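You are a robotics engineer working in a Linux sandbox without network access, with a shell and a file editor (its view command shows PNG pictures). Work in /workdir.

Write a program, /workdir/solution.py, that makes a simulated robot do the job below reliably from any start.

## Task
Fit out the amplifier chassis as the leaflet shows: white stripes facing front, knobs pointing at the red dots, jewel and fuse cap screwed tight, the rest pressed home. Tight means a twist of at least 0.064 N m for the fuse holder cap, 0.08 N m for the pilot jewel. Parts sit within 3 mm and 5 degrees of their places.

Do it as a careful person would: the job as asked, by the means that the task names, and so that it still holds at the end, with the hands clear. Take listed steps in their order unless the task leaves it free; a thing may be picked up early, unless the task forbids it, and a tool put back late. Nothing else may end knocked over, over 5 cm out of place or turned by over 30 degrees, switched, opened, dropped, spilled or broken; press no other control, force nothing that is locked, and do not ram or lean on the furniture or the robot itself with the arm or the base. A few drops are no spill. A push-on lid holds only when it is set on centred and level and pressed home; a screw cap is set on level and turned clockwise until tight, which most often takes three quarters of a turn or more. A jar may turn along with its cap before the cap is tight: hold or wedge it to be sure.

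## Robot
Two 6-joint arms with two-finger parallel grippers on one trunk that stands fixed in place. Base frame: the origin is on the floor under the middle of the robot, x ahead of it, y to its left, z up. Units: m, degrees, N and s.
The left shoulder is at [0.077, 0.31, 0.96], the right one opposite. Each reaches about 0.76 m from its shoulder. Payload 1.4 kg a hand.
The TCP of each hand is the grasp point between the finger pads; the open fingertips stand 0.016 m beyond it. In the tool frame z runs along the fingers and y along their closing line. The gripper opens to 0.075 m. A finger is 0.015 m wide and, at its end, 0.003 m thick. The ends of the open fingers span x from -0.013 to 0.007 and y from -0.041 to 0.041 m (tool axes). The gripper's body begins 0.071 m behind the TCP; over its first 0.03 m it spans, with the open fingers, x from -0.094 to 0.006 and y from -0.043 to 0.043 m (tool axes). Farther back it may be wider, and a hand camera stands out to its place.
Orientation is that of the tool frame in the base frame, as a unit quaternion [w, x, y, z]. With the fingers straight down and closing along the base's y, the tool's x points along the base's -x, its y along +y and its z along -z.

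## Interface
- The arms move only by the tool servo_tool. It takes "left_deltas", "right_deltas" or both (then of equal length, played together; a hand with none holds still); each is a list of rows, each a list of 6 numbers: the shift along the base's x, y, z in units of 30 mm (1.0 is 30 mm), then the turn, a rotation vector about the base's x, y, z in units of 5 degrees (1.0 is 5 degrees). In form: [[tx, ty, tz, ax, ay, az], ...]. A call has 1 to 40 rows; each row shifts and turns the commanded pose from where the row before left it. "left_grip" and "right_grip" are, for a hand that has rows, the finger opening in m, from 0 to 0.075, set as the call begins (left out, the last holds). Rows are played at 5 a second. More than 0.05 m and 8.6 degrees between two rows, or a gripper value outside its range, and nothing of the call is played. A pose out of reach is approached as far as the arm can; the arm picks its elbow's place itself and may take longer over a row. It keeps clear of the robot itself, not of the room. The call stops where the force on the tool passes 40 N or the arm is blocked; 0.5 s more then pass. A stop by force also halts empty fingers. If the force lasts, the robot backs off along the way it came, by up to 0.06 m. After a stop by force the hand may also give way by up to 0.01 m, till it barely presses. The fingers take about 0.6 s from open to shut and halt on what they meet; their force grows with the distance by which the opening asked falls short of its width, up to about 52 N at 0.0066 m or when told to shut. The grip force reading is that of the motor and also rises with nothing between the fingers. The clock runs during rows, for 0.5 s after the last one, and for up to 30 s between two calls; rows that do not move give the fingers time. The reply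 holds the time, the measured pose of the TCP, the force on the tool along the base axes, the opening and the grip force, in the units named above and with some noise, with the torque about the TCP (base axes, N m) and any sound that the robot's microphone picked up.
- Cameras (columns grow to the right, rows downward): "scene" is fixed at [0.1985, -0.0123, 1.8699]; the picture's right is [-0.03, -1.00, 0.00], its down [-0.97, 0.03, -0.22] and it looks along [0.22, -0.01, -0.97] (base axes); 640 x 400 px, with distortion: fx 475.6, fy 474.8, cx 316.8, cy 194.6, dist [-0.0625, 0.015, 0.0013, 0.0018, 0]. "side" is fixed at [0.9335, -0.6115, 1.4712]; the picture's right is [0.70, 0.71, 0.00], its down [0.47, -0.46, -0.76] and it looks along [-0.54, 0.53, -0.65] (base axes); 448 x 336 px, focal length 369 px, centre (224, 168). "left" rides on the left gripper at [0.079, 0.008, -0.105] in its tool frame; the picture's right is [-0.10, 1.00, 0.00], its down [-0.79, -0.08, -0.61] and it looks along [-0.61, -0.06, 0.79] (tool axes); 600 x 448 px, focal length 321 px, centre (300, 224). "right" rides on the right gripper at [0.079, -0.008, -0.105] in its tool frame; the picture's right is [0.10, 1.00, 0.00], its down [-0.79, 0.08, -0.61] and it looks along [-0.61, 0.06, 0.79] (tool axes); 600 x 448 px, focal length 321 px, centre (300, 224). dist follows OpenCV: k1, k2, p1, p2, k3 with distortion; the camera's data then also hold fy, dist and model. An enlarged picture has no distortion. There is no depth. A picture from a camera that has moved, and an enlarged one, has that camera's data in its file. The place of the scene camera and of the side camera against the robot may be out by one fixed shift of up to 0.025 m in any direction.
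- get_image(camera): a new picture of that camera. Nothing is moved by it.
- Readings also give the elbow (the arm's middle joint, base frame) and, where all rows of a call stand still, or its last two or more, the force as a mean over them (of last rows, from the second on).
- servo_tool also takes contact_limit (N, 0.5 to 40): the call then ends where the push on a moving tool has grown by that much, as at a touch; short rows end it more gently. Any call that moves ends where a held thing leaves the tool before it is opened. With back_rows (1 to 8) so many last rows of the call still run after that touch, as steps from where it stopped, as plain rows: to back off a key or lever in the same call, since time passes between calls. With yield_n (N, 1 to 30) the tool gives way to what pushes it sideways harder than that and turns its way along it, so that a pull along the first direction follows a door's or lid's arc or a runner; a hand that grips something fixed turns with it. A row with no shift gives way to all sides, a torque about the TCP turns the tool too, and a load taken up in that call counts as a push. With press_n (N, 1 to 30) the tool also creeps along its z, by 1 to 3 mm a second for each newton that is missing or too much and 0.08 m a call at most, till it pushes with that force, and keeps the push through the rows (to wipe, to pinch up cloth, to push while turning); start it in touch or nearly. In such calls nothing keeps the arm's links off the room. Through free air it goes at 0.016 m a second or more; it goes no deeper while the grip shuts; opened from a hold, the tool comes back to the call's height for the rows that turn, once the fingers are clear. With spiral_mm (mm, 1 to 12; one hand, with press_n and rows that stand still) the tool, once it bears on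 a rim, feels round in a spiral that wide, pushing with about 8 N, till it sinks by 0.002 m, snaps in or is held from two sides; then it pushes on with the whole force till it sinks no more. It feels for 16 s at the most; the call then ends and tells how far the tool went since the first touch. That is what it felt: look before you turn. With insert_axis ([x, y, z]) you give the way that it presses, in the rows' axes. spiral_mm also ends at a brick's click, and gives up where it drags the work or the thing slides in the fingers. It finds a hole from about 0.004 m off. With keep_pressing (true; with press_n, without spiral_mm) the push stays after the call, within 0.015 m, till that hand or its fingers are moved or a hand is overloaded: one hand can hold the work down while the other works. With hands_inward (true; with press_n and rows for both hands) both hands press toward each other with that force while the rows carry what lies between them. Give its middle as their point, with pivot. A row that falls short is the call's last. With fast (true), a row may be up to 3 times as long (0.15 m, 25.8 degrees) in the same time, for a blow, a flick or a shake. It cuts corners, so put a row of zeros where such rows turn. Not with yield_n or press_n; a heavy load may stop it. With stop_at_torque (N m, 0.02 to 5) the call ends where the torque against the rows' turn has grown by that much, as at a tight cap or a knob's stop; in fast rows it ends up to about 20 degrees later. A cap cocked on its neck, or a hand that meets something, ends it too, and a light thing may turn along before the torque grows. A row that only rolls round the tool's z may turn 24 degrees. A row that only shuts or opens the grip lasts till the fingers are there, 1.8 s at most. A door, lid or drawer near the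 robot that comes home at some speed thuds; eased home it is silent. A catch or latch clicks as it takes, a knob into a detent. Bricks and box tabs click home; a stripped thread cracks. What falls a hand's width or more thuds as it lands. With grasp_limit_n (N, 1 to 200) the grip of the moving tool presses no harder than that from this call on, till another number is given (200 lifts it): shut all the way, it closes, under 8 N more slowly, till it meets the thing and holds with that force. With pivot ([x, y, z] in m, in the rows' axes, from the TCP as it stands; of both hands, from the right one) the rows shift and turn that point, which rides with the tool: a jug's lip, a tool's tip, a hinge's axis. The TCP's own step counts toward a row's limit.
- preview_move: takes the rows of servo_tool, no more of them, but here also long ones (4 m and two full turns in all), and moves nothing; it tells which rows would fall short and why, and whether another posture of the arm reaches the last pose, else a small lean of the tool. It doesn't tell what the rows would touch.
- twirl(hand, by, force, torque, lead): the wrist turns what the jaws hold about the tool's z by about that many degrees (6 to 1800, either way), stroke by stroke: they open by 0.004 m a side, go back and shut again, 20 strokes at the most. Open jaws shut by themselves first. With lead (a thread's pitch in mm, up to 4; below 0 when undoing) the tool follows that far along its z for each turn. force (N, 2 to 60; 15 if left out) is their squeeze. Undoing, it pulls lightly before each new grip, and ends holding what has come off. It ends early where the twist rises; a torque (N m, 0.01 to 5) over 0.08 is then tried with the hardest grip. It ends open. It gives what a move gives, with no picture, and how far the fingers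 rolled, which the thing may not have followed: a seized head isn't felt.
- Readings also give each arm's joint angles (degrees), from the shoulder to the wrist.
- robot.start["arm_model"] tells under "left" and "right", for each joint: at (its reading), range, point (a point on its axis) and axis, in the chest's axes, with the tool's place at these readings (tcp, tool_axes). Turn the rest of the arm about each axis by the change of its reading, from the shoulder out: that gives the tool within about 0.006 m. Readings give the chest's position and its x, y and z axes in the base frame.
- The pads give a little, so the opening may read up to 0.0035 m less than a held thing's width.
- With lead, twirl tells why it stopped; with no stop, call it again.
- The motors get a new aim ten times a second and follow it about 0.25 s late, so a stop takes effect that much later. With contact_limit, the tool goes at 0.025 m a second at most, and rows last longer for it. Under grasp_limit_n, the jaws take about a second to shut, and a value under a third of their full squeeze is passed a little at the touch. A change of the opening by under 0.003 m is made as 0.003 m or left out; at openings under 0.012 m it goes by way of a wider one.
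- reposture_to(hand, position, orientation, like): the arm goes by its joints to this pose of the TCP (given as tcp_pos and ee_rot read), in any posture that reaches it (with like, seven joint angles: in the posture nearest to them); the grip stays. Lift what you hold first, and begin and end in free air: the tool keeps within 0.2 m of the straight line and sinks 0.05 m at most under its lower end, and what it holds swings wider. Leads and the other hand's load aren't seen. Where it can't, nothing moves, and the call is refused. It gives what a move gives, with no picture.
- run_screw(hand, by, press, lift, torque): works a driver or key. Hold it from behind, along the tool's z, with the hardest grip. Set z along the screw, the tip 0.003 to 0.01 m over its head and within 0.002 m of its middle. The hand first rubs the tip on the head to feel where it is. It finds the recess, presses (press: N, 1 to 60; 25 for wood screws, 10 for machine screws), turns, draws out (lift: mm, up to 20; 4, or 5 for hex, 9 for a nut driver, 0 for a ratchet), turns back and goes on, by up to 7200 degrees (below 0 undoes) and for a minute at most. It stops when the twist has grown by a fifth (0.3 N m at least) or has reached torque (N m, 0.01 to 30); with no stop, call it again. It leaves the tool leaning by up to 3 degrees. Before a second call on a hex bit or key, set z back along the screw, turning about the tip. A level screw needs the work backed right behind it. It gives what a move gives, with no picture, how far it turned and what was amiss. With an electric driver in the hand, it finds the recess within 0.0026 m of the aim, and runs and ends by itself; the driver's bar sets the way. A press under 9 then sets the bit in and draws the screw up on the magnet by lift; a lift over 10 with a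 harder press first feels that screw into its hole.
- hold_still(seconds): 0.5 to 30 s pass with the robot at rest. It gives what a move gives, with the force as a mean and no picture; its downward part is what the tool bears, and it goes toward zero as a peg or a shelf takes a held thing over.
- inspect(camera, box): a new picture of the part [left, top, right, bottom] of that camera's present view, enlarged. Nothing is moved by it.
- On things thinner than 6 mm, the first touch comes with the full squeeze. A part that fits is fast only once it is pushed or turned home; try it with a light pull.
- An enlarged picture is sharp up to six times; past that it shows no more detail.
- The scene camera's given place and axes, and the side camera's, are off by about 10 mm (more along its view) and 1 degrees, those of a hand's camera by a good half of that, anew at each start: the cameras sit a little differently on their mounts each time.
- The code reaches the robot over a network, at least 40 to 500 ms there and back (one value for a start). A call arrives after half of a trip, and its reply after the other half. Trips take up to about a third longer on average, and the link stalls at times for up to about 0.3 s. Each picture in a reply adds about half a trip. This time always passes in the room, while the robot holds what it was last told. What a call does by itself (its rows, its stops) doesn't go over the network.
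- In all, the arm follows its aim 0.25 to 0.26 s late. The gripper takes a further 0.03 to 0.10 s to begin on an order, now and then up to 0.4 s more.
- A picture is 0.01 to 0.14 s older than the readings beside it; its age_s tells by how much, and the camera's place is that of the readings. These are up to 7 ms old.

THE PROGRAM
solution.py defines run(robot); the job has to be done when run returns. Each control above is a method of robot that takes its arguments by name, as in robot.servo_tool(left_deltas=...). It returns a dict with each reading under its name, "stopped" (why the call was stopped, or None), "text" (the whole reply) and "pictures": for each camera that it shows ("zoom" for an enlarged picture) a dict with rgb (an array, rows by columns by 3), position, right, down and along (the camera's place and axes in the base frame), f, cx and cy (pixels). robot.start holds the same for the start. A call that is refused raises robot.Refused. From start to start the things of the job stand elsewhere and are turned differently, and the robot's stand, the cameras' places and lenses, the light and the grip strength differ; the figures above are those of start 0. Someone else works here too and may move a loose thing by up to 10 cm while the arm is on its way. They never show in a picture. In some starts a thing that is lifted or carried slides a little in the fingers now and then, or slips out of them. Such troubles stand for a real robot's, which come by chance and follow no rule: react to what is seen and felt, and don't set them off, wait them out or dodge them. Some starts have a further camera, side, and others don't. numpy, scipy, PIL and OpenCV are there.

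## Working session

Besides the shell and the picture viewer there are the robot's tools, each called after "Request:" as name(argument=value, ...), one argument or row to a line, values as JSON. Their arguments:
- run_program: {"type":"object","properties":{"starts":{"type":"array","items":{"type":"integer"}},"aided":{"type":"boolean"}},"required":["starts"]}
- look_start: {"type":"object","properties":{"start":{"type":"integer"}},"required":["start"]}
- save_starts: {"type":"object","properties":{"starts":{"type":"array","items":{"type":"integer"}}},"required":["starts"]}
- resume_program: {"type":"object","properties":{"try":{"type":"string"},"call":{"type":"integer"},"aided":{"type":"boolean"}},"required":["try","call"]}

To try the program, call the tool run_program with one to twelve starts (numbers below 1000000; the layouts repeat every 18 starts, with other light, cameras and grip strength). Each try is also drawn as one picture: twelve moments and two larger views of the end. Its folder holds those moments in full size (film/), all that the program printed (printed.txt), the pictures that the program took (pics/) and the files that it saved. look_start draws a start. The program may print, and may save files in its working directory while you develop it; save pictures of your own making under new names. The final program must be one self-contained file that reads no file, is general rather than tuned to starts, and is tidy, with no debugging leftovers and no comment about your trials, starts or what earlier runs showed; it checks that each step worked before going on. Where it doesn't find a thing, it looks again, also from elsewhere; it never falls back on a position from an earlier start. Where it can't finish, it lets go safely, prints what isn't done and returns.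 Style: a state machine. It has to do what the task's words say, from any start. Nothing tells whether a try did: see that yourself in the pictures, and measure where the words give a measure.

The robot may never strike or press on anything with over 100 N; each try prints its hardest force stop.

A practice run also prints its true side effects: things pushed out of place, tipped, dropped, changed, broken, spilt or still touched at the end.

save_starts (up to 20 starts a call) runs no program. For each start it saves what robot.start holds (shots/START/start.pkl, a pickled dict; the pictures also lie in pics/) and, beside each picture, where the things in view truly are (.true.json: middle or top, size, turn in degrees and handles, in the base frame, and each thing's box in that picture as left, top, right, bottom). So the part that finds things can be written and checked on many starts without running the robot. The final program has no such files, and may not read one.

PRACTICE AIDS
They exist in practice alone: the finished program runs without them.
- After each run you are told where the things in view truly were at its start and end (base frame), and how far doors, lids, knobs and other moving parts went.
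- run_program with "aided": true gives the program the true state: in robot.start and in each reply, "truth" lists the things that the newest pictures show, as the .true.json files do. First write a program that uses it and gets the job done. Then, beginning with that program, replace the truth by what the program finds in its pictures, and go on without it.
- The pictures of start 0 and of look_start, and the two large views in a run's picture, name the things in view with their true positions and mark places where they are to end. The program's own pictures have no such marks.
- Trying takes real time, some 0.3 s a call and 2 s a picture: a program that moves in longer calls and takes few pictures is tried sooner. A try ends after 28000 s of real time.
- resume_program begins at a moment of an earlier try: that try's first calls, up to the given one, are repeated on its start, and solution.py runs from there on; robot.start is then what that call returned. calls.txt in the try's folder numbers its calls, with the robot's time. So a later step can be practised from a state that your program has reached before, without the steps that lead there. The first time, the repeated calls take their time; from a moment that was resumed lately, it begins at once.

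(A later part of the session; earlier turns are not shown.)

```bash
cd /workdir && cat src/50_robot.py
```

```text
# ---------------------------------------------------------------------------------------------
# The robot: cameras and arms in the frame of the chassis
# ---------------------------------------------------------------------------------------------

ROUGH_BASE = shift(-.585, 0, -.797)


class Camera:
    """Takes enlarged pictures of places."""

    def __init__(self, robot, name):
        picture = robot.start["pictures"][name]
        self.robot, self.name = robot, name
        self.whole, self.distortion = View.of(picture), picture.get("dist", (0, 0))[:2]
        self.whites = []

    @property
    def white(self):
        """The colour of the top plate in this camera's pictures."""
        return np.median(self.whites, 0)

    def balance(self, view):
        pixels = view.project(np.stack(np.meshgrid(np.linspace(-.09, .02, 12), np.linspace(-.16, .16, 30), 0), -1))
        u, v = pixels[view.shows(pixels)].astype(int).T
        self.whites.append(np.percentile(view.rgb[v, u], 55, axis=0))

    def place(self, read=None):
        """The camera's true pose, given the one that came with its latest picture."""
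        raise NotImplementedError

    def outline(self):
        """The camera's whole view from where it is now, without a new picture."""
        return self.whole.at(self.place())

    def raw_pixels(self, points):
        view = self.outline()
        flat = np.clip((view.project(points) - view.centre) / view.focal, -1.5, 1.5)
        square = (flat ** 2).sum(-1, keepdims=True)
        return view.centre + view.focal * flat * (1 + self.distortion[0] * square + self.distortion[1] * square ** 2)

    def take(self, middle, zoom):
        half = self.whole.size / zoom / 2
        middle = np.clip(middle, half, self.whole.size - half)
        box = [round(float(edge), 2) for edge in (*(middle - half), *(middle + half))]
        view = View.of(self.robot.inspect(camera=self.name, box=box)["pictures"]["zoom"])
        return view.at(self.place(view.pose))

    def shoot(self, points, most=6.0):
        """One picture of these points, as large as it can be."""
        pixels = np.clip(self.raw_pixels(points), 0, self.whole.size)
        low, high = pixels.min(0), pixels.max(0)
        return self.take((low + high) / 2, np.clip((self.whole.size / (high - low + 6)).min(), 1.05, most))

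    def map(self, height, low, high, resolution):
        """A top view of a level rectangle, pieced together from as many pictures as it takes."""
        view = self.outline()
        grid = np.stack(np.meshgrid(*np.linspace(low, high, 40).T, height), -1).reshape(-1, 3)
        zoom = np.clip(resolution * np.median(view.depth(grid)) / view.focal, 1.05, 6)
        pixels = self.raw_pixels(grid)
        pixels, step = pixels[view.shows(pixels)], .9 * view.size / zoom
        tiles = []
        if len(pixels):
            count = np.ceil((np.ptp(pixels, axis=0) + 1) / step)
            corner = (pixels.min(0) + pixels.max(0) - count * step) / 2
            tiles = [self.take(corner + (cell + .5) * step, zoom) for cell in np.unique((pixels - corner) // step, axis=0)]
        return stitch(top_view(tiles[0].eye if tiles else view.eye, height, low, high, resolution), tiles)


class FixedCamera(Camera):
    """A camera in the room."""

    def __init__(self, robot, name):
        super().__init__(robot, name)
        self.pose = ROUGH_BASE @ self.whole.pose

    def place(self, read=None):
        return self.pose

    def register(self, lettering):
        """Finds the camera's true pose by the lettering; tells whether that worked."""
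        ahead = carry(self.pose @ invert(self.whole.pose), (.58, 0, 0))[:2]
        view = self.map(0, ahead - (.2, .42), ahead + (.2, .42), 1200)
        found = lettering.locate(view, .26, np.arange(-15, 16, 3) * DEG, [1], (.03, .03))
        if found:
            self.pose = found[0] @ invert(view.pose) @ self.pose
            view = self.map(0, (-.1, -.17), (.05, .17), 2400)
            found = lettering.refine(view, (.05, .05), False)
        if found:
            self.pose = found[0] @ invert(view.pose) @ self.pose
            self.balance(view.at(found[0]))
        return bool(found)


class HandCamera(Camera):
    def __init__(self, robot, arm):
        super().__init__(robot, arm.side)
        self.arm = arm

    def place(self, read=None):
        if read is not None:
            self.arm.track(read @ invert(self.arm.model.nominal_mount))
        return self.arm.tool @ self.arm.model.mount


class Arm:
    """One arm with its gripper and its camera, moved and read in true poses."""
    ROW = np.array([.03] * 3 + [5 * DEG] * 3)

    def __init__(self, robot, side):
        self.robot, self.side = robot, side
        self.origin = shift(.06, .3 * SIDES[side], .96)
        self.rest = np.array([80 * SIDES[side], -5, 75, 60, 0, 0]) * DEG
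        self.camera = HandCamera(robot, self)
        self.q, self.lag, self.snaps = None, np.zeros(6), 0
        self.read(robot.start)
        self.aim, self.opening = self.reading, self.width
        self.model = ArmModel(ROUGH_BASE @ self.origin, invert(self.aim) @ self.camera.whole.pose)

    def read(self, reply):
        w, *axis = reply[self.side + "_ee_rot"]
        angle = 2 * np.arctan2(np.linalg.norm(axis), w)
        self.reply, self.width = reply, reply[self.side + "_grip_width"]
        self.snaps += any("heard" in line and "snap" in line for line in reply["text"].splitlines())
        self.track(frame(rotation(unit(np.array(axis)) * angle), reply[self.side + "_tcp_pos"]))

    def track(self, reading):
        q = inverse(invert(self.origin) @ reading)
        if self.q is not None:
            self.lag = np.clip(self.lag + q - self.q, -ArmModel.BACKLASH, ArmModel.BACKLASH)
        self.q, self.reading = q, reading

    @property
    def tool(self):
        return self.model.tool(self.q, self.lag)

    @property
    def slack(self):
        """How far the joints rest off their aim."""
        return inverse(invert(self.origin) @ self.aim) - self.q

    @property
    def parked(self):
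        return np.abs(self.q - self.rest).max() < 5 * DEG

    def play(self, steps, grip=None, **options):
        """Plays steps of the aim, given in the robot's axes."""
        if grip is not None:
            self.opening = options[self.side + "_grip"] = float(np.clip(grip, 0, .075))
        for first in range(0, len(steps), 40):
            rows = np.array(steps[first:first + 40])
            self.read(self.robot.servo_tool(**{self.side + "_deltas": (rows / self.ROW).tolist()}, **options))
            for row in rows:
                self.aim = advance(self.aim, row)
            if self.reply["stopped"]:
                reason = self.reply["stopped"]
                self.regain()
                raise Stopped(reason)

    def regain(self):
        """Sets the aim to where the arm is; a stop leaves it at an unknown place nearby."""
        self.aim, reply = self.reading, self.reply
        try:
            self.read(self.robot.reposture_to(hand=self.side, position=reply[self.side + "_tcp_pos"],
                                              orientation=reply[self.side + "_ee_rot"], like=reply[self.side + "_joint angles"]))
        except self.robot.Refused as refusal:  #DEV
            trace("refused", refusal)  #DEV
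        except self.robot.Refused:
            pass

    def steps_through(self, angles, stretch=1):
        """Steps of the aim through these motor angles."""
        aims = [self.aim, *(self.origin @ forward(np.asarray(angles)))]
        steps = []
        for before, after in zip(aims, aims[1:]):
            step = gap(before, after)
            count = int(max(length(step[:3]) / .048, length(step[3:]) / (8.4 * DEG)) / stretch) + 1
            steps += [step / count] * count
        return steps

    def follow(self, waypoints, **options):
        """Moves through motor angles along straight lines between them, easing in and out."""
        angles = np.array([self.q, *waypoints])
        fine = np.concatenate([np.linspace(a, b, 12, endpoint=False) for a, b in zip(angles, angles[1:])] + [angles[-1:]])
        tools = forward(fine)
        lengths = [max(length(step[:3]) / .044, length(step[3:]) / (7.8 * DEG), 1e-6) for step in map(gap, tools, tools[1:])]
        along = np.r_[0, np.cumsum(lengths)]
        speeds = np.ones(int(along[-1]) + 2)
        speeds[[0, -1]] = .5
        stations = np.cumsum(speeds) / speeds.sum() * along[-1]
        self.play(self.steps_through(np.stack([np.interp(stations, along, joint) for joint in fine.T], -1)), **options)

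    def glide(self, tool, speed=.06, slack=0.0):
        """Moves along a straight line to a true pose."""
        start = self.tool
        whole = gap(start, tool)
        count = int(max(length(whole[:3]), .25 * length(whole[3:])) / (.2 * speed)) + 1
        tools = advance(start, np.linspace(0, whole, count + 1)[1:])
        self.play(self.steps_through(self.model.motor_angles(tools) + slack))

    def approach(self, tool, way, distances):
        """Closes in on a true pose along `way`; tells by how much the joints trail their aim in doing so."""
        slack = np.zeros(6)
        for index, distance in enumerate(distances):
            aim = self.model.motor_angles(shift(*-way * distance) @ tool) + slack
            self.play(self.steps_through([(self.q + self.slack + aim) / 2, aim]))
            slack += (self.slack - slack) * (.7 if index else 1)
        return slack

    def settle(self, tool, tolerance=MM, tries=2):
        """Shifts the aim till the tool rests at a true pose; tells how far it is still off."""
        for _ in range(tries):
            if length(gap(self.tool, tool)[:3] * (1, 1, .6)) > tolerance:
                change = self.model.motor_angles(tool) - self.model.motor_angles(self.tool)
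                self.play(self.steps_through([self.q + self.slack + .8 * change]))
        return length(gap(self.tool, tool)[:3])

    def give(self, q, force, point):
        """How far the aim has to lie beyond the motor angles q for the hand to press with forces at a point."""
        axes, lever = self.model.base[:3, :3], point - self.model.tool(q)[:3, 3]
        return np.concatenate([force @ axes, np.cross(lever, force) @ axes], -1) @ jacobian(q) / STIFFNESS

    def shove(self, q, force, point):
        """Presses down briefly, leaning the push only as far as the soft joints need to bear it."""
        lean = np.stack(np.meshgrid(*[np.linspace(-.5, .5, 21)] * 2), -1).reshape(-1, 2)
        give = self.give(q, force * np.c_[lean, -np.ones(len(lean))], point)
        strain = np.maximum((np.abs(give) / MOST_GIVE).max(1), 1) - np.minimum(joint_room(q + give), 0) / (10 * DEG)
        best = np.argmin(strain + 4 * (lean ** 2).sum(1))
        trace(f"  shove {force} lean {lean[best]} give {(give[best] / DEG).round(1)} room {joint_room(q + give[best]) / DEG:.0f}")  #DEV
        self.play(self.steps_through(q + np.outer((.2, .4, .4, 1, 1, .4, .03), give[best]), 3), fast=True)

    def grip(self, opening, force=200):
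        self.play([np.zeros(6)] * (1 if opening else 2), opening, grasp_limit_n=force)

    def balls(self, q, load=None, opening=None):
        """Balls that fill the fingers, the rest of the hand, what it holds and the arm at these motor angles."""
        hand = np.vstack([finger_balls(opening or self.width), BODY, np.zeros((0, 4)) if load is None else load])
        return np.concatenate([carry_balls(self.model.tool(q), hand), arm_balls(self.model.base, q)], -2)

    def solids(self):
        """The room that the other arm has to leave this one."""
        balls = [] if self.parked else self.balls(self.q)
        return [Solid.cylinder(shift(*centre), radius + .015, -radius - .015, radius + .015)
                for *centre, radius in balls if radius != 19 * MM and (radius > .01 or radius < 2 * MM)]

    def move(self, goal, solids, load=None, opening=None):
        """Goes to motor angles round the solids, with as little rise as will do."""
        def raised(q, rise):
            return np.clip(q + np.array([0, -1, 0, .6, 0, 0]) * rise * DEG, JOINT_LOW + 2 * DEG, JOINT_HIGH - 2 * DEG)

        if joint_room(goal) < -2 * DEG:
            raise Trouble("out of reach")
        tight = clearance(self.balls(np.array([self.q, goal]), load, opening), solids)
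        rises = (0, 4, 8, 13, 19, 26, 35)
        for first, second in sorted(((a, b) for a in rises for b in rises), key=lambda pair: sum(pair) + max(pair)):
            corners = np.array([self.q, raised(self.q, first), raised(goal, second), goal])
            path = np.concatenate([np.linspace(a, b, 2 + int(np.abs(b - a).max() / (1.5 * DEG)))
                                   for a, b in zip(corners, corners[1:])])
            balls = self.balls(path, load, opening)
            away = length(balls[:, None, 0, :3] - balls[[0, -1], 0, :3])
            if (clearance(balls, solids) >= np.minimum((tight + .15 * away).min(1) - 1.5 * MM, .018)).all():
                return self.follow(corners[1:], grip=opening)
        raise Trouble("no clear way for the arm")

    def outlooks(self, target, distances, solids, aside=(12 * DEG, 24 * DEG), count=8000):
        """Motor angles at which the camera has the target beside the fingers, and where the camera is then."""
        low, high = (-np.pi, 0, -np.pi, aside[0], distances[0]), (np.pi, 70 * DEG, np.pi, aside[1], distances[1])
        yaw, pitch, roll, tilt, distance = np.random.default_rng(0).uniform(low, high, (count, 5)).T
        axes = turn(2, yaw) @ turn(1, np.pi - pitch) @ turn(2, roll)
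        cameras = axes @ self.model.mount @ turn(0, tilt)
        eyes = target - cameras[:, :3, 2] * distance[:, None]
        q = self.model.motor_angles(shift(*(eyes - cameras[:, :3, 3]).T) @ axes)
        able = (joint_room(q) > 8 * DEG) & (np.abs(q[:, 4]) < 62 * DEG) & (np.abs(q[:, 5]) < 95 * DEG)
        able[able] = clearance(self.balls(q[able]), solids, .04) > .03
        return q[able], eyes[able]

    def sight(self, view, found):
        """Corrects the arm's model by a pose of its camera that the lettering has given."""
        if found and found[2] >= 10:
            self.model.learn(self.q, self.lag, *found[:2])
            self.camera.balance(view.at(found[0]))
```

```bash
cd /workdir && cat src/60_plan.py dev/build.py dev/log.py
```

```text
# ---------------------------------------------------------------------------------------------
# Choosing how to take a part. Costs are rough risks: about 1 for a tight spot, 2 for a put-down.
# ---------------------------------------------------------------------------------------------

STANDOFF = .05
LIFT = .035
PUT_DOWN = 2.0


def spun(pose, step):
    """The pose, turned about its own z in steps all the way round."""
    return pose[..., None, :, :] @ turn(2, np.arange(0, 360, step) * DEG)


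def rate(arm, tools, widths, solids, rise=0.0):
    """The cost of bringing the tool to each pose, with its fingers round these widths, and of then raising it."""
    shape, widths = tools.shape[:-2], np.broadcast_to(widths, tools.shape[:-2]).ravel()
    tools = tools.reshape(-1, 4, 4)
    able, room = np.flatnonzero(tools[:, 2, 2] < -.15), np.full(len(tools), np.pi)
    for before, after in [(shift(z=rise), np.eye(4)), (np.eye(4), shift(z=-STANDOFF)), (np.eye(4), np.eye(4))]:
        q = arm.model.motor_angles(before @ tools[able] @ after, exact=False)
        room[able] = np.minimum(room[able], joint_room(q))
        able, q = able[room[able] > 3 * DEG], q[room[able] > 3 * DEG]
    body = clearance(np.concatenate([carry_balls(tools[able], BODY), arm_balls(arm.model.base, q)[:, -2:]], 1), solids)
    able, body = able[body > 3 * MM], body[body > 3 * MM]
    narrow, wide = (clearance(carry_balls(tools[able], finger_balls(widths[able] + margin)), solids, 6 * MM)
                    for margin in (3 * MM, 10 * MM))
    costs = np.full(len(tools), np.inf)
    costs[able] = np.where(narrow > -.5 * MM, (4 * DEG / room[able]) ** 2 + np.exp(1 - body / (4 * MM))
                           + 1.2 * np.exp(-np.abs(narrow) / (1.5 * MM)) + np.clip(.2 - wide / (6 * MM), 0, .8), np.inf)
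    return costs.reshape(shape)


@dataclass
class Grasps:
    """Ways to hold a part: poses of the tool in the part's frame, the widths between the fingers and their costs."""
    tools: np.ndarray
    widths: np.ndarray
    costs: np.ndarray

    @classmethod
    def of(cls, kind):
        rows = []
        for depth, cost in [(15 * MM, 0), (10 * MM, .1), (6 * MM, .4), (3 * MM, 1.2)]:
            for roll in turn(2, [0, np.pi]):
                reach = roll @ shift(z=depth - FINGERTIP)
                for slant in np.r_[0:70:7, 70:131:10] * DEG:
                    for height, width in kind.holds:
                        tool = shift(z=height) @ turn(1, np.pi - slant) @ reach
                        rows += [(spin @ tool, width, cost) for spin in spun(np.eye(4), 180 if kind is KNOB else 360)]
                if kind in (PREAMP, SHIELD):
                    by_its_ends = frame([[0, 0, 1], [1, 0, 0], [0, 1, 0]], (0, 0, kind.length / 2))
                    rows.append((by_its_ends @ reach, kind.length, cost + .4))
        tools, widths, costs = map(np.array, zip(*rows))
        fits = clearance(carry_balls(tools, finger_balls(widths + MM)), kind.bulk) > -.2 * MM
        fits &= clearance(carry_balls(tools, BODY), kind.bulk) > 4 * MM
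        return cls(tools[fits], widths[fits], costs[fits])

    def rate(self, arm, poses, solids, rise=0.0):
        """The cost of each grasp (columns) on a part at each pose (rows)."""
        tools = poses[:, None] @ self.tools
        return rate(arm, tools, self.widths, solids, rise) + self.costs + 4 * tools[..., 2, 1] ** 2

    def failure_costs(self, poses, failures):
        """What it costs that a grasp is much like the tool poses that have failed."""
        offs = [invert(failed) @ poses[:, None] @ self.tools for failed in failures]
        return sum(2 * np.exp(-(length(off[..., :3, 3]) / .015) ** 2 - 10 * (2 - np.abs(off[..., 1, 1]) - off[..., 2, 2]))
                   for off in offs)

    def slant_costs(self, scale):
        """What it costs that the fingers don't point along the part, as they should to push it."""
        slants = np.arccos(np.clip(-self.tools[:, 2, 2], -1, 1))
        return np.where(slants < 83 * DEG, (slants / scale) ** 2, np.inf)


@dataclass
class Hold:
    """An arm and the pose of its tool in the frame of a part, which is that wide between the fingers."""
    arm: Arm
    part: Part
    tool: np.ndarray
    width: float

    @property
    def pose(self):
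        """Where the part is while the arm holds it so."""
        return self.arm.tool @ invert(self.tool)

    @property
    def load(self):
        return carry_balls(invert(self.tool), self.part.kind.balls)


def put_downs(kind, solids):
    """Poses in front of the chassis in which a part can be put down, and which of them are alike."""
    spots = shift(*np.array([(x, y, TABLE) for x in (-.21, -.175) for y in np.arange(-.15, .16, .05)]).T)
    poses, groups = np.zeros((0, 4, 4)), np.zeros(0, int)
    if kind is not KNOB:
        poses = (spun(spots, 30) @ turn(1, 90 * DEG) @ shift(z=-kind.length / 2)).reshape(-1, 4, 4)
        poses, groups = lowered(kind, poses, []), np.arange(len(poses))
    if kind in (KNOB, CAP, JEWEL, SHIELD):
        standing = spun(spots, 20).reshape(-1, 4, 4)
        alike = np.arange(len(standing)) // (1 if kind is KNOB else 18)
        poses, groups = np.concatenate([poses, standing]), np.r_[groups, len(groups) + alike]
    free = clearance(carry_balls(poses, kind.balls), [solid for solid in solids if solid is not TABLE_TOP]) > .015
    return poses[free], groups[free]


def rate_seats(arm, grasps, socket, solids):
    """The poses in which a part can go into the socket, and their cost with each grasp."""
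    seats = spun(socket.pose(socket.free), 10)
    costs = grasps.rate(arm, seats, solids, socket.rim - socket.free + .02) + grasps.slant_costs(75 * DEG)
    return seats, costs + np.abs(heading(seats))[:, None] * (1.5 if socket.kind is KNOB else 0)


def rate_picks(arm, grasps, part, bench):
    """The turns of a resting part about its axis that make no difference, and the cost of each grasp at them."""
    spins = np.eye(4)[None]
    if part.kind is not KNOB:
        spins = spun(turn(2, np.arctan2(-part.pose[2, 1], -part.pose[2, 0])), 10)
    poses = part.pose @ spins
    return spins, grasps.rate(arm, poses, bench.solids(part), LIFT) + grasps.failure_costs(poses, part.failures)


def plan_carry(arms, grasps, parts, socket, bench):
    """How to take one of the parts, the pose to carry it to, and whether that is in the socket.

    Where no one grasp is good at both ends, the pose is a put-down from which the rest is easier.
    """
    solids = bench.solids()
    picks = [[rate_picks(arm, grasps, part, bench) for arm in arms] for part in parts]
    starts = np.array([[costs for _, costs in row] for row in picks])
    seats = [rate_seats(arm, grasps, socket, solids) for arm in arms]
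    targets, table = seats[0][0], np.array([costs for _, costs in seats])
    goals = len(targets)
    if (starts.min(2) + table.min(1)).min() > PUT_DOWN + 1:
        stations, groups = put_downs(socket.kind, solids)
        costs = np.array([grasps.rate(arm, stations, solids, LIFT) for arm in arms])
        targets, direct = np.concatenate([targets, stations]), table
        for _ in range(2):
            onward = np.full(groups.max(initial=0) + 1, np.inf)
            np.minimum.at(onward, groups, (costs + table.min(1)[:, None]).min((0, 2)))
            table = np.concatenate([direct, costs + onward[groups, None] + PUT_DOWN], 1)
    totals = starts + table.min(1)[:, None]
    if not np.isfinite(totals.min()):
        return None
    which, side, spin, grasp = np.unravel_index(np.argmin(totals), totals.shape)
    target, spin = np.argmin(table[side, :, grasp]), picks[which][side][0][spin]
    trace("plan", socket.kind.name, (socket.kind.middle(parts[which].pose) / MM).round(), arms[side].side, "slant", round(np.degrees(np.arccos(-grasps.tools[grasp, 2, 2]))), "tool", (grasps.tools[grasp, :3, 3] / MM).round(), f"roll {(parts[which].pose @ spin @ grasps.tools[grasp])[2, 1]:.2f} start {starts[which, side, :, grasp].min():.2f} total {totals.min():.2f}", "direct" if target < goals else f"via {(socket.kind.middle(targets[target]) / MM).round()} {targets[target, :3, 2].round(1)}")  #DEV
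    hold = Hold(arms[side], parts[which], spin @ grasps.tools[grasp], grasps.widths[grasp])
    return hold, targets[target] @ invert(spin), target < goals


def plan_release(hold, socket, solids):
    """The best pose in the socket for a part as it is held, if any; without a socket, the best put-down."""
    spin = np.eye(4) if hold.part.kind is KNOB else turn(2, np.arctan2(hold.tool[1, 2], hold.tool[0, 2]))
    grasp = Grasps((invert(spin) @ hold.tool)[None], np.array([hold.width]), np.zeros(1))
    if socket:
        poses, costs = rate_seats(hold.arm, grasp, socket, solids)
    else:
        poses = put_downs(hold.part.kind, solids)[0]
        costs = grasp.rate(hold.arm, poses, solids, LIFT)
    return poses[np.argmin(costs)] @ invert(spin) if np.isfinite(costs).any() else None


def plan_stroke(arms, grasps, part, angle, bench):
    """How to hold a part in its socket to press it and turn it by an angle, and how much of that one stroke does."""
    step, options = 5, []
    poses, solids = spun(part.pose, step), bench.solids(part)
    for arm in arms:
        costs = grasps.rate(arm, poses, solids) + grasps.slant_costs(50 * DEG)
        worst = costs + grasps.failure_costs(poses, part.failures)
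        if part.kind is KNOB:
            worst[1:] = np.inf
        for count in range(1 + min(int(np.ceil(abs(angle) / DEG / step)), 36)):
            worst = np.maximum(worst, np.roll(costs, -int(np.sign(angle)) * count, 0))
            spin, grasp = np.unravel_index(np.argmin(worst), worst.shape)
            done = min(count * step * DEG, abs(angle))
            if np.isfinite(worst.min()) and (done or not angle):
                hold = Hold(arm, part, turn(2, spin * step * DEG) @ grasps.tools[grasp], grasps.widths[grasp])
                strokes = min(abs(angle), 2 * np.pi) / done if done else 0
                options.append((worst.min() + 1.2 * strokes, hold, np.sign(angle) * done))
    if not options:
        raise Trouble("no way to take hold of it in its socket")
    return min(options, key=lambda option: option[0])[1:]


def plan_drag(arms, grasps, part, bench):
    """An arm, the pose of its shut fingers behind a lying part, and the shift that takes that to a better place."""
    kind, solids, options = part.kind, bench.solids(part), []
    leans = (spun(np.eye(4), 15)[:, None] @ turn(1, np.pi - np.arange(0, 50, 8) * DEG)).reshape(-1, 4, 4)
    for axis in unit(part.pose[:3, 2] * (1, 1, 0)) * np.array([[1], [-1]]):
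        tips = np.array([kind.middle(part.pose) - axis * (kind.length / 2 + behind) + np.cross(UP, axis) * aside + UP * above
                         for behind in np.arange(8, 27, 6) * MM for aside in np.array([-.6, -.3, 0, .3, .6]) * kind.radius
                         for above in np.array([-.2, .25]) * kind.radius])
        tools = (shift(*tips.T)[:, None] @ leans @ shift(z=-FINGERTIP)).reshape(-1, 4, 4)
        starts = np.array([rate(arm, tools, 0, bench.solids()) for arm in arms])
        tools, starts = tools[np.isfinite(starts).any(0)], starts[:, np.isfinite(starts).any(0)]
        for way in carry(turn(2, np.array([0, -6, 6]) * DEG), axis) if len(tools) else ():
            costs = starts + 3 * length(way - axis)
            for distance in np.arange(.025, .13, .025):
                pose, pull = shift(*way * distance) @ part.pose, way * (distance + .008)
                if clearance(carry_balls(pose, kind.balls * (1, 1, 1, .6)), solids) < 0 or kind.middle(pose)[0] < -.22:
                    break
                costs = np.maximum(costs, [rate(arm, shift(*pull) @ tools, 0, solids) for arm in arms])
                side, best = np.unravel_index(np.argmin(costs), costs.shape)
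                if np.isfinite(costs.min()):
                    afterwards = min(grasps.rate(arm, spun(pose, 10), solids, LIFT).min() for arm in arms)
                    afterwards = min(afterwards, 10 + 30 * kind.middle(pose)[0])
                    options.append((costs.min() + afterwards + 3 * distance, arms[side], tools[best], pull))
    trace("drag", *[f"{option[0]:.1f}@{(option[3] / MM).round()}" for option in options])  #DEV
    return min(options, key=lambda option: option[0])[1:] if options else None
"""build.py [main.py] : concatenates src/ (+ dev logging unless 'final') into solution.py and dev/sol.py"""
import sys,glob,base64,zlib,textwrap,re,numpy as np
def source():
    s=''.join(open(f).read() for f in sorted(glob.glob('/workdir/src/*.py')))
    ink=np.load('/workdir/dev/ink_b.npy')>.45
    b=base64.b64encode(zlib.compress(np.packbits(ink).tobytes(),9)).decode()
    s=s.replace('@@LETTERING@@','\n'.join(textwrap.wrap(b,116)))
    for m in set(re.findall(r'@@(\w+)@@',s)): s=s.replace(f'@@{m}@@',open(f'/workdir/dev/{m}.txt').read().strip())
    return s
if __name__=='__main__':
    s=source(); open('/workdir/dev/sol.py','w').write(s)
    if sys.argv[1:]==['final']:
        s=''.join(l for l in s.splitlines(True) if '#DEV' not in l)
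        s=re.sub(r'\n{4,}','\n\n\n',s); open('/workdir/solution.py','w').write(s.rstrip()+'\n')
    elif sys.argv[1:]:
        for f in sys.argv[1:]: s+='\n'+open('/workdir/dev/'+f).read()
        open('/workdir/solution.py','w').write(s)
    print(len(s.splitlines()),'lines')
import pickle, time, os
np.set_printoptions(precision=4,suppress=True,linewidth=170)
_T=open('trace.txt','w')
def trace(*a):
    print(*a,file=_T,flush=True)
class Logged:
    def __init__(s,r): s._r=r; s.start=r.start; s.Refused=r.Refused; s.n=0; s.t=0; s.truth=None
    def __getattr__(s,name):
        def f(**k):
            r=getattr(s._r,name)(**k); s.n+=1; s.t=r.get('t',s.t); s.truth=r.get('truth',s.truth)
            if 'heard' in r['text']: trace('   >>> #',s.n,[l for l in r['text'].splitlines() if 'heard' in l])
            return r
        return f
def keep(name,obj):
    def enc(o):
        if isinstance(o,View): return dict(png=cv2.imencode('.png',o.rgb)[1],focal=o.focal,centre=o.centre,pose=o.pose)
        if isinstance(o,dict): return {k:enc(v) for k,v in o.items()}
        if isinstance(o,(list,tuple)): return [enc(v) for v in o]
        return o
    pickle.dump(enc(obj),open(name+'.pkl','wb'))
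class _P(pickle.Pickler):
    def persistent_id(s,o):
        if isinstance(o,Logged): return 'robot'
        if isinstance(o,type) and globals().get(o.__name__) is o: return 'class:'+o.__name__
        if type(o).__name__=='Kind': return 'kind:'+o.name
        if isinstance(o,Lettering): return 'lettering'
def save_state(name,obj):
    with open(name+'.state','wb') as f: _P(f).dump(obj)
def load_state(path,robot):
    import glob
    class U(pickle.Unpickler):
        def persistent_load(s,i):
            if i=='robot': return robot
            if i=='lettering': return Lettering()
            k,n=i.split(':'); return globals()[n] if k=='class' else KINDS[n]
    return U(open(glob.glob('/workdir/runs/'+path+'.state')[0],'rb')).load()
def aimed(yaw,pitch,roll=0): return turn(2,yaw)@turn(1,np.pi-pitch)@turn(2,roll)
```

```bash
cd /workdir && cat dev/x_base.py dev/m_cal.py dev/p0.py dev/data.py dev/m_survey.py
```

```text
def park(a): return np.radians([85*SIDES[a.side],-5,75,60,0,0])
def go(a,q,solids,**k):
    if q.shape==(4,4): q=a.model.motor_angles(q)
    assert joint_room(q)>0,(q/DEG)
    r=a.route(q,solids,**k)
    if r is None: raise Trouble('no route')
    return a.follow(r)
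SHOTS=[]
def snap(cam,p,r,name=''):
    v=cam.shoot(np.array(p)+r*np.r_[np.eye(3),-np.eye(3)]); SHOTS.append(dict(name=name,view=v,tool=cam.arm.tool if hasattr(cam,'arm') else None)); keep('shots',SHOTS); return v
def say(a,name):
    r=a.reply; txt=[l for l in r['text'].splitlines() if not any(l.startswith(k) for k in("left_","right_","chest","t:","left joints","right joints"))]
    trace(f'{name} #{a.robot.n} t={r["t"]:.1f} w={a.width*1e3:.1f} gf={r[a.side+"_gripper_force"]} F={a.force} M={r[a.side+"_wrist_torque"]} p={(a.tool[:3,3]*1e3).round(1)} aim-read={(gap(a.reading,a.aim)*[1e3,1e3,1e3,57.3,57.3,57.3]).round(1)}',' | '.join(txt)[:300])
def observe(a,p,solids,az,el=30*DEG,d=(.25,.4)):
    q,eyes=a.outlooks(np.array(p),d,solids,12000); u=np.array([np.cos(az)*np.cos(el),np.sin(az)*np.cos(el),np.sin(el)])
    go(a,q[np.argmax(unit(eyes-p)@u)],solids)
def radial(a,p): d=np.array(p)[:2]-a.model.base[:2,3]; return np.arctan2(d[1],d[0])
def truth(robot,name):
    for t in robot.truth or []:
        if name in t['name']: trace('   truth',t)
LOOSE=[Solid.box((-235,212,-57),(40,397,-41)),Solid.box((-235,-398,-57),(40,-213,-41))]
def force_aim(a,q0,F,point):
    T=forward(q0); R=a.model.base[:3,:3].T; F=R@F; r=R@(point-a.model.tool(q0)[:3,3])
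    return q0+jacobian(q0).T@np.r_[F,np.cross(r,F)]/STIFFNESS
def push(a,q0,F,point,rest=2,**k): return a.play(a.steps_through([force_aim(a,q0,np.array(F,float),point)])+[np.zeros(6)]*rest,**k)
def rod(G,r,z0,z1): return np.c_[carry(G,[(0,0,z) for z in np.linspace(z0+r*.7,z1-r*.7,4)]),[r]*4]
def pick(A,P,az,th,s,w,solids,dz=0,**k):
    T=P@shift(z=s)@aimed(az,th*DEG)@shift(z=-dz)
    A.grip(w); go(A,T@shift(z=-.05),solids); A.glide(T@shift(z=-.004)); A.settle(T,.8*MM,3)
    A.grip(0,2,**k); say(A,'shut'); G=invert(A.tool)@P; G[1,3]=0
    A.glide(shift(z=.035)@A.tool); say(A,'lifted'); snap(A.camera,A.tool[:3,3],.045,'held'); return G
def tryin(A,B,G,S,depth,offs,name):
    "S: seated pose"
    for o in offs:
        H=shift(o[0]*MM,o[1]*MM,depth+.003)@S@invert(G); A.glide(shift(z=.003)@H); A.settle(H,.5*MM,4); e0=(A.tool@G)[:3,3]-S[:3,3]
        if o==offs[-1] and B: snap(B.camera,S[:3,3]+(0,0,.015),.028,'hover')
        A.step(np.array([0,0,-depth-.007,0,0,0]),1,5); P=A.tool@G
        trace(name,'off',(e0*1e3).round(1),'-> end',((P[:3,3]-S[:3,3])*1e3).round(1),'F',A.force,'IN' if P[2,3]-S[2,3]<.002 else 'stuck')
    if B: snap(B.camera,S[:3,3]+(0,0,.015),.028,'in')
def home(A,B,point,name,Fs=range(4,28,2)):
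    q0=A.q.copy()
    for F in Fs:
        f=A.thrust(q0,F,point)
        if f is None: trace('too much',F); break
        st=A.press(q0,f,point)
        if st or 'heard' in A.reply['text']: say(A,f'{name} F{F} {f}'); break
    else: say(A,'no snap')
    A.press(q0,(0,0,-1),point,0)
def release(A,w,back=.05): A.grip(w,2); A.glide(A.tool@shift(z=-back))
def descend(A,tool,heights=(.016,.010,.006,.003),along=UP):
    "closed-loop approach; returns slack estimate"
    A.glide(shift(*along*(heights[0]+.008))@tool); est=A.slack*0
    for i,h in enumerate(heights):
        T=shift(*along*h)@tool; q=A.model.motor_angles(T)
        A.play(A.steps_through([(A.q+A.slack+q+est)/2,q+est])); est=est+(A.slack-est)*(1 if i==0 else .7)
    return est,gap(A.tool,T)
def scan(A,G,S,depth,off,F=1.8,tilt=0,zig=5,span=3,n=16,per=2):
    u=unit(A.tool[:3,2]*[1,1,0]); u=np.array([np.cos(radial(A,S[:3,3])),np.sin(radial(A,S[:3,3])),0]); w=np.cross(UP,u)
    R=shift(z=depth)@S; R=advance(R,np.r_[(u*off[0]+w*off[1])*MM,w*tilt*DEG]); Gi=invert(G)
    est,e=descend(A,shift(*-u*span*MM)@R@Gi,(.013,.007,.0035))
    qs=[]
    for k in range(-2,n+1):
        z=zig*([1,-1][k%2] if per==1 else [1,1,-1,-1][k%4] if per==2 else [0,1,0,-1][k%4])*(0<=k<n)
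        P=shift(*(u*span*(2*max(k,0)/n-1)+w*z)*MM)@R; q=A.model.motor_angles(P@Gi)
        qs.append(q+est+A.give(q,-UP*F*min(1,(k+2)/2),P[:3,3]))
    A.play(A.steps_through(qs)); d1=(A.tool@G)[:3,3]-S[:3,3]
    P=frame(S[:3,:3],(A.tool@G)[:3,3]); qs=[]
    for k in range(6):
        Q=shift(*w*MM*[2,-2,2,-2,0,0][k]-UP*.0025*min(k+1,5)/5)@P; q=A.model.motor_angles(Q@Gi); qs.append(q+est+A.give(q,-UP*F,Q[:3,3]))
    A.play(A.steps_through(qs)); d2=(A.tool@G)[:3,3]-S[:3,3]
    c=lambda d:(np.array([d@u,d@w,d[2]])*1e3).round(1)
    ok=d2[2]<depth-.0025
    trace(f'tilt{tilt} zig{zig} per{per} F{F} off{off} hover err',c(e[:3]),'scan',c(d1),'then',c(d2),'IN' if ok else '--')
    return ok,est
def lift(A,est,h):
    q=A.model.motor_angles(shift(z=h)@A.tool); A.play(A.steps_through(np.linspace(A.q+A.slack*0+est,q+est,4)))

def insert(A,G,D,depth,**k):
    for off in ((0,0),(0,2),(0,-2),(3,0),(-3,0)):
        ok,est=scan(A,G,D,depth,off,**dict(dict(zig=7,F=1.0),**k))
        if ok: return est
        lift(A,est,depth+.008)
    raise Trouble('not in')
def ramp(A,G,point,Fs,name=''):
    q0=A.q.copy(); zs=[]
    for F in Fs:
        f=A.thrust(q0,F,point)
        if f is None: trace('too much',F); break
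        st=A.press(q0,f,point); zs.append((F,round((A.tool@G)[2,3]*1e3,1)))
        if st or 'heard' in A.reply['text']: say(A,f'{name} F{F} {f}'); break
    A.press(q0,(0,0,-1),point,1); trace(name,'ramp',' '.join(f'{a}:{b}' for a,b in zs),'rest',round((A.tool@G)[2,3]*1e3,1),'lean',f)
    return q0
def pull(A,G,F=2.5):
    q0=A.q.copy(); P=A.tool@G; A.press(q0,(0,0,F),P[:3,3],2); d=((A.tool@G)[2,3]-P[2,3])*1e3
    trace('pull',F,'rise',round(d,1))
    if d<3: A.press(q0,(0,0,0),P[:3,3],1)
    return d<3
def sink(A,G,D,est,F=1.5):
    zs=[]
    for i in range(8):
        P=A.tool@G; qs=[]; w=np.cross(UP,unit(A.tool[:3,2]*[1,1,0]))
        for k,z in enumerate((.4,-.4,0)):
            Q=frame(D[:3,:3],P[:3,3]-UP*.001*(k+1)); q=A.model.motor_angles(Q@invert(G)); qs.append(q+est+A.give(q,-UP*F+w*z,Q[:3,3]))
        A.play(A.steps_through(qs)); zs.append(round((A.tool@G)[2,3]*1e3,1))
        if P[2,3]-(A.tool@G)[2,3]<.0005: break
    trace('sink',*zs)
def tz(B,p,name):
    B.camera.shoot(np.array(p)+.03*np.r_[np.eye(3),-np.eye(3)])
    t=[t for t in B.robot.truth if name in t['name'] and np.hypot(t['centre'][0]-.585-p[0],t['centre'][1]-.05-p[1])<.03]
    return t and (round(t[0]['foot_top_z'][0]*1e3-798),t[0]['yaw'],t[0]['tilt'])
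def ramp2(A,B,G,point,Fs,name):
    q0=A.q.copy(); zs=[]
    for F in Fs:
        f=A.thrust(q0,F,point)
        if f is None: trace('too much',F); break
        st=A.press(q0,f,point); txt=A.reply['text']; zs.append(f'{F}:{(A.tool@G)[2,3]*1e3:.1f}/{tz(B,point,name)}'.replace(' ',''))
        if st or 'heard' in txt: say(A,f'{name} F{F} {f}'); break
    A.press(q0,(0,0,-1),point,1); trace(name,'ramp',*zs,'rest',round((A.tool@G)[2,3]*1e3,1),tz(B,point,name),'lean',f)
def shove(A,q0,f,point,pre=.4,hold=1,name=''):
    f=np.array(f,float); g=A.give(q0,f,point); aims=[A.aim]+[A.origin@forward(q0+g*k) for k in (pre/2,pre,pre,1,*[1]*hold,pre,.03)]
    steps=[]
    for a,b in zip(aims,aims[1:]):
        s=gap(a,b); n=int(max(np.linalg.norm(s[:3])/.145,np.linalg.norm(s[3:])/(25*DEG)))+1; steps+=[s/n]*n
    st=A.play(steps,fast=True); say(A,f'{name} shove {f.round(1)} give {(g/DEG).round(1)} rows {len(steps)} stop={st}')
    return st
def shoves(A,B,G,p,name,Fs=(12,16,20,24,28,32,36,40),lean=10):
    q0=A.q.copy(); a=radial(A,p); u=np.array([np.cos(a),np.sin(a),0]); log=[]
    for F in Fs:
        f=F*(u*np.tan(lean*DEG)-UP); g=A.give(q0,f,p); aims=[A.aim]+[A.origin@forward(q0+g*k) for k in (.2,.4,.4,1,1,.4,.03)]; steps=[]
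        for a_,b in zip(aims,aims[1:]):
            s=gap(a_,b); n=int(max(np.linalg.norm(s[:3])/.145,np.linalg.norm(s[3:])/(25*DEG)))+1; steps+=[s/n]*n
        st=A.play(steps,fast=True); h='heard' in A.reply['text']; log.append(f'{F}:{(A.tool@G)[2,3]*1e3:.1f}/{tz(B,p,name)}{st or ""}'.replace(' ',''))
        if h or st: break
    trace(name,'shoves',*log,'give',(g/DEG).round(1)); return h
def put(A,G,D,w,solids,load):
    go(A,shift(z=.025)@D@invert(G),solids,load=load); est,e=descend(A,D@invert(G),(.010,.005,.002,-.001,-.004)); release(A,w)
def strokes(A,B,D,G,w,n,name,force,span=100,F=2):
    T0=D@invert(G); azs=np.arange(-150,151,5)
    ok=joint_room(A.model.motor_angles(shift(*D[:3,3])@turn(2,azs*DEG)@shift(*-D[:3,3])@T0))>6*DEG
    i=j=30
    while ok[i-1] and i>1: i-=1
    while j<59 and ok[j+1]: j+=1
    hi=min(azs[j],span/2); lo=max(azs[i],hi-span); trace('range',azs[i],azs[j],'use',lo,hi); cur=0; stuck=0; last=None
    def arc(a,b,F,rest=0,**k):
        P=D@turn(2,np.linspace(a,b,int(abs(b-a)/8)+2)[1:]*DEG); qs=A.model.motor_angles(P@invert(G))
        return A.play(A.steps_through([q+A.give(q,-UP*F,D[:3,3]) for q in qs])+[np.zeros(6)]*rest,**k)
    for s in range(n):
        if s: A.grip(w,1); arc(cur,hi,0); cur=hi
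        f=force(stuck); A.grip(0,2,grasp_limit_n=f); st=arc(cur,lo,F); cur=lo; t=tz(B,D[:3,3],name)
        d=(last[1]-t[1])%360 if last and t else None; last=t
        if d is not None and (d<.6*(hi-lo) or d>330): stuck+=1
        trace(name,s,'t',round(A.robot.t),'grip',f,A.reply[A.side+'_gripper_force'],round(A.width*1e3,1),'turned',d,'M',A.reply[A.side+"_wrist_torque"],'lag',round(wrap(heading(A.tool@G)-heading(D)-lo*DEG)/DEG,1),'z',round((A.tool@G)[2,3]*1e3,1),t,st or '')
        if stuck>6 or 'crack' in A.reply['text']: break
    A.grip(w,1,grasp_limit_n=200)
def park(a): return np.radians([85*SIDES[a.side],-5,75,60,0,0])
def go(a,q,solids,**k):
    r=a.route(q,solids,**k)
    if r is None: raise Trouble('no route')
    return a.follow(r)
def calibrate(a,L,solids,n=8):
    target=np.array([-.03,0,0]); q,eyes=a.outlooks(target,(.2,.34),solids,12000)
    d=np.linalg.norm(eyes-target,axis=1); el=np.arcsin(eyes[:,2]/d)
    ok=(el>22*DEG)&(np.abs(q[:,4])<60*DEG)&(np.abs(q[:,5])<85*DEG); q,d,el,eyes=q[ok],d[ok],el[ok],eyes[ok]
    first=np.argmin(np.abs(el-60*DEG)+8*np.abs(d-.26)+.2*np.abs(q[:,4:]).sum(1))
    trace(a.side,'cands',len(q),'first',q[first]/DEG,d[first],el[first]/DEG)
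    go(a,q[first],solids)
    v=a.camera.take(a.camera.whole.centre,1.05)
    f=L.locate(v,.22,np.arange(-8,9,4)*DEG,[.92,1,1.08],(.03,.1))
    if not f: raise Trouble('first')
    a.model.learn(a.q,a.lag,*f[:2]); seen=[a.q]
    for i in range(n):
        q,eyes=a.outlooks(target,(.18,.36),solids,12000)
        d=np.linalg.norm(eyes-target,axis=1); el=np.arcsin(eyes[:,2]/d)
        q=q[(el>20*DEG)&(np.abs(q[:,4])<60*DEG)&(np.abs(q[:,5])<85*DEG)]
        D=np.linalg.norm((q[:,None]-np.array(seen))*[1,1,1,1,1,.6],axis=-1)
        k=np.argmax(np.minimum(D.min(1),.35+.3*i)-.25*D[:,-1])
        go(a,q[k],solids); seen.append(a.q)
        v=a.camera.shoot(L.points); pre=a.tool
        f=a.sight(L,v,(.015,.05),True)
        trace(i,'t',round(a.robot.t,1),(q[k]/DEG).round(),f and f[2],(gap(pre,a.tool)*[1e3,1e3,1e3,57.3,57.3,57.3]).round(2))
    trace((a.model.values*np.r_[[1e3]*3,[57.3]*9,[1e3]*3,[57.3]*15]).round(2))
def run(robot):
    robot=Logged(robot); base=shift(-.585,0,-.797); L=Lettering()
    arms=[Arm(robot,s,base) for s in SIDES]
    for a in arms: a.follow([park(a)])
    cam=FixedCamera(robot,'scene',base)
    if not cam.register(L): print('not registered'); return
    base=cam.pose@invert(cam.whole.pose); base=frame(turn(2,heading(base))[:3,:3],base[:3,3])
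    for a in arms: a.model.nominal_base=base@a.origin
    out=dict(base=base,table=cam.map(-.046,base[:2,3]+(.27,-.64),base[:2,3]+(.80,.68),1600),truth=robot.truth,close=[])
    solids=CHASSIS+[Solid.box((-300,200,-57),(150,600,50)),Solid.box((-300,-600,-57),(150,-200,0))]
    for a in arms:
        calibrate(a,L,solids)
        B=a.model.base@invert(a.origin); out[a.side]=B
        for t in out['truth']:
            c=np.array(t['centre'])
            if (c[1]-.05)*SIDES[a.side]<0 or 'lead' in t['name']: continue
            p=c-(.585,-base[1,3],.797)
            q,eyes=a.outlooks(p,(.17,.25),solids)
            if not len(q): trace('no outlook',t['name']); continue
            el=np.arcsin(unit(eyes-p)[:,2]); k=np.argmin(np.abs(el-45*DEG)+.5*np.abs(q-a.q).max(1))
            go(a,q[k],solids); r=max(t['size'])/2+.014
            out['close'].append(dict(name=t['name'],p=p,view=a.camera.shoot(p+r*np.r_[np.eye(3),-np.eye(3)])))
        if a.side=='left':
            T=shift(-.15,.1,.06)@aimed(-.4,50*DEG); go(a,a.model.motor_angles(T),solids); a.settle(T,.1*MM,6)
            for d in ((.002,0,0),(0,.002,0),(0,0,-.002),(0,-.001,0),(0,0,-.02)):
                T=shift(*d)@T; trace('step',d); a.settle(T,.15*MM,4)
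        go(a,park(a),solids)
    trace('end',robot.n,robot.t)
    keep('survey',out); save_state('cal',dict(arms=arms,cam=cam,n=robot.n))
from data import *
import sol
from multiprocessing import Pool
cv2.setNumThreads(1)
from f4 import small
BN=pickle.load(open('bench.pkl','rb')); S0=pickle.load(open('/workdir/shots/0/start.pkl','rb'))
class R: start=S0
def bench(n):
    s=survey(n); B=Bench(); B.trays=BN[n]['trays']; B.parts=[Part(KINDS[k],p) for k,p in BN[n]['parts']]
    P=Picture(small(s['table'],.625),s['white']); B.find_clutter(P)
    arms=[Arm(R,side,shift(-.585,-s['yc'],-.797)) for side in SIDES]
    return s,B,P,arms
def one(n):
    s,B,P,arms=bench(n); log=[]; sol.trace=lambda *a:log.append(' '.join(map(str,a)))
    G={k:Grasps.of(k) for k in KINDS.values()}; t0=time.process_time(); legs=0; out=[]
    for so in leaflet():
        free=[p for p in B.parts if p.kind is so.kind and p.pose is not None and not hasattr(p,'used')]
        for i in range(4):
            r=plan_carry(arms,G[so.kind],free,so,B) if free else None
            if r is None:
                out.append(f'  {n} NO PLAN {so.kind.name} {[(so.kind.middle(p.pose)*1e3).round() for p in free]}'); 
                if free:
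                    d=plan_drag(arms,G[so.kind],free[0],B); out.append(log[-1])
                    if d: out.append(f'   {d[0].side} {(d[1][:3,3]*1e3).round()} z {d[1][:3,2].round(2)} {d[2]}'); free[0].pose=shift(*d[2]*.92)@free[0].pose; continue
                if free: free[0].used=1; free[0].pose=so.pose(so.home)
                break
            h,T,direct=r; h.part.pose=T; legs+=1
            if VERB or float(log[-1].split('start')[1].split()[0])>2 or float(log[-1].split('total')[1].split()[0])>6: out.append(f'  {n} '+log[-1])
            if direct:
                h.part.used=1; h.part.pose=so.pose(so.home)
                for ang in ([0,-100] if so.kind in(RECTIFIER,POWER,CAPACITOR) else [-1000] if so.kind in(CAP,JEWEL) else [0]):
                    r=plan_stroke(arms,G[so.kind],h.part,ang*DEG,B)
                    if r is None: out.append(f'  {n} NO STROKE {so.kind.name} {ang}')
                    elif VERB: out.append(f'      stroke {ang} {r[0].arm.side} slant {np.degrees(np.arccos(-r[0].tool[2,2])):.0f} {(r[0].tool[:3,3]*1e3).round()} az {heading(r[0].tool@turn(2,np.pi))/DEG:.0f} does {r[1]/DEG:.0f}')
                break
    out.append(f'{n} yc {s["yc"]:.2f} legs {legs} cpu {time.process_time()-t0:.0f} clutter {len(B.clutter)}'); return out
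VERB=len(sys.argv)>1
if __name__=='__main__':
    print({k.name:len(Grasps.of(k).tools) for k in KINDS.values()})
    for o in Pool(2).map(one,[int(a) for a in sys.argv[1:]] or STARTS,1): print('\n'.join(o))
from ld import *
import time
STARTS=[0]+list(range(19,36))
def survey(n):
    s=load(f'/workdir/runs/007_start0/survey.pkl' if n==0 else f'/workdir/runs/02*_start{n}/survey.pkl')
    s['yc']=yc=round(([t for t in s['truth'] if t['name']=='can capacitor'][0]['centre'][1]-.35)/.05)*.05
    for t in s['truth']: t['p']=np.array(t['centre'])-(.585,yc,.798)
    s['white']=white(s['table']); return s
PL=np.array([(x,y,0) for x in np.linspace(-.09,.02,12) for y in np.linspace(-.16,.16,30)])
def white(v):
    p=v.project(PL); p=p[v.shows(p)].astype(int); return np.median(v.rgb[p[:,1],p[:,0]],0)
def axes(yaw,tilt): return turn(2,yaw)@turn(1,tilt)
def draw(im,view,kind,pose,col=(0,255,0),solids=None,k=1):
    class P: pass
    p=Picture.__new__(Picture); p.view=view; p.balls=(); p.shown=np.ones(view.rgb.shape[:2],np.float32)
    l=Look(p,kind,pose,solids)
    for u in (view.project(carry(pose,l.points))+.5)*k-.5: cv2.circle(im,tuple((u*8).astype(int)),6,col,-1,cv2.LINE_AA,3)
    return im
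def crop(view,p,r,size=300):
    u=view.project(p); h=r*view.focal/view.depth(p); k=size/(2*h)
    M=np.array([[k,0,size/2-k*u[0]],[0,k,size/2-k*u[1]]])
    return View(cv2.warpAffine(view.rgb,M,(size,size),flags=cv2.INTER_CUBIC),view.focal*k,k*(view.centre-u)+size/2,view.pose)
def tile(view,kind,pose,size=240,**k):
    v=crop(view,carry(pose,(0,0,kind.length/2)),kind.length/2+.012,size); return draw(bgr(v),v,kind,pose,**k)
def aimed(yaw,pitch,roll=0): return turn(2,yaw)@turn(1,np.pi-pitch)@turn(2,roll)
def register(cam,L):
    v=cam.map(0,(-.17,-.36),(.17,.36),1200)
    f=L.locate(v,.2,np.radians(np.arange(-12,13,3)),[1],(.03,.03))
    if not f: return None
    cam.pose=f[0]@invert(v.pose)@cam.pose
    for res in (2400,):
        v=cam.map(0,(-.1,-.17),(.05,.17),res); f=L.refine(v,(.05,.05),False)
        cam.pose=f[0]@invert(v.pose)@cam.pose
    trace(cam.name,f[2],np.sqrt(np.diag(f[1])))
    return v
def run(robot):
    robot=Logged(robot); base=shift(-.59,-.05,-.8); L=Lettering()
    arms=[Arm(robot,s,base) for s in SIDES]
    for a in arms: a.follow([np.radians([85*SIDES[a.side],-5,75,60,0,0])])
    out={}
    for n in('scene','side'):
        if n not in robot.start['pictures']: continue
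        cam=FixedCamera(robot,n,base); v=register(cam,L)
        if v is None: print(n,'not registered'); continue
        B=cam.pose@invert(cam.whole.pose); o=B[:2,3]
        out[n]=dict(plate=v,base=B,table=cam.map(-.046,o+(.27,-.64),o+(.80,.68),1600))
    out['truth']=robot.truth
    keep('survey',out)
```

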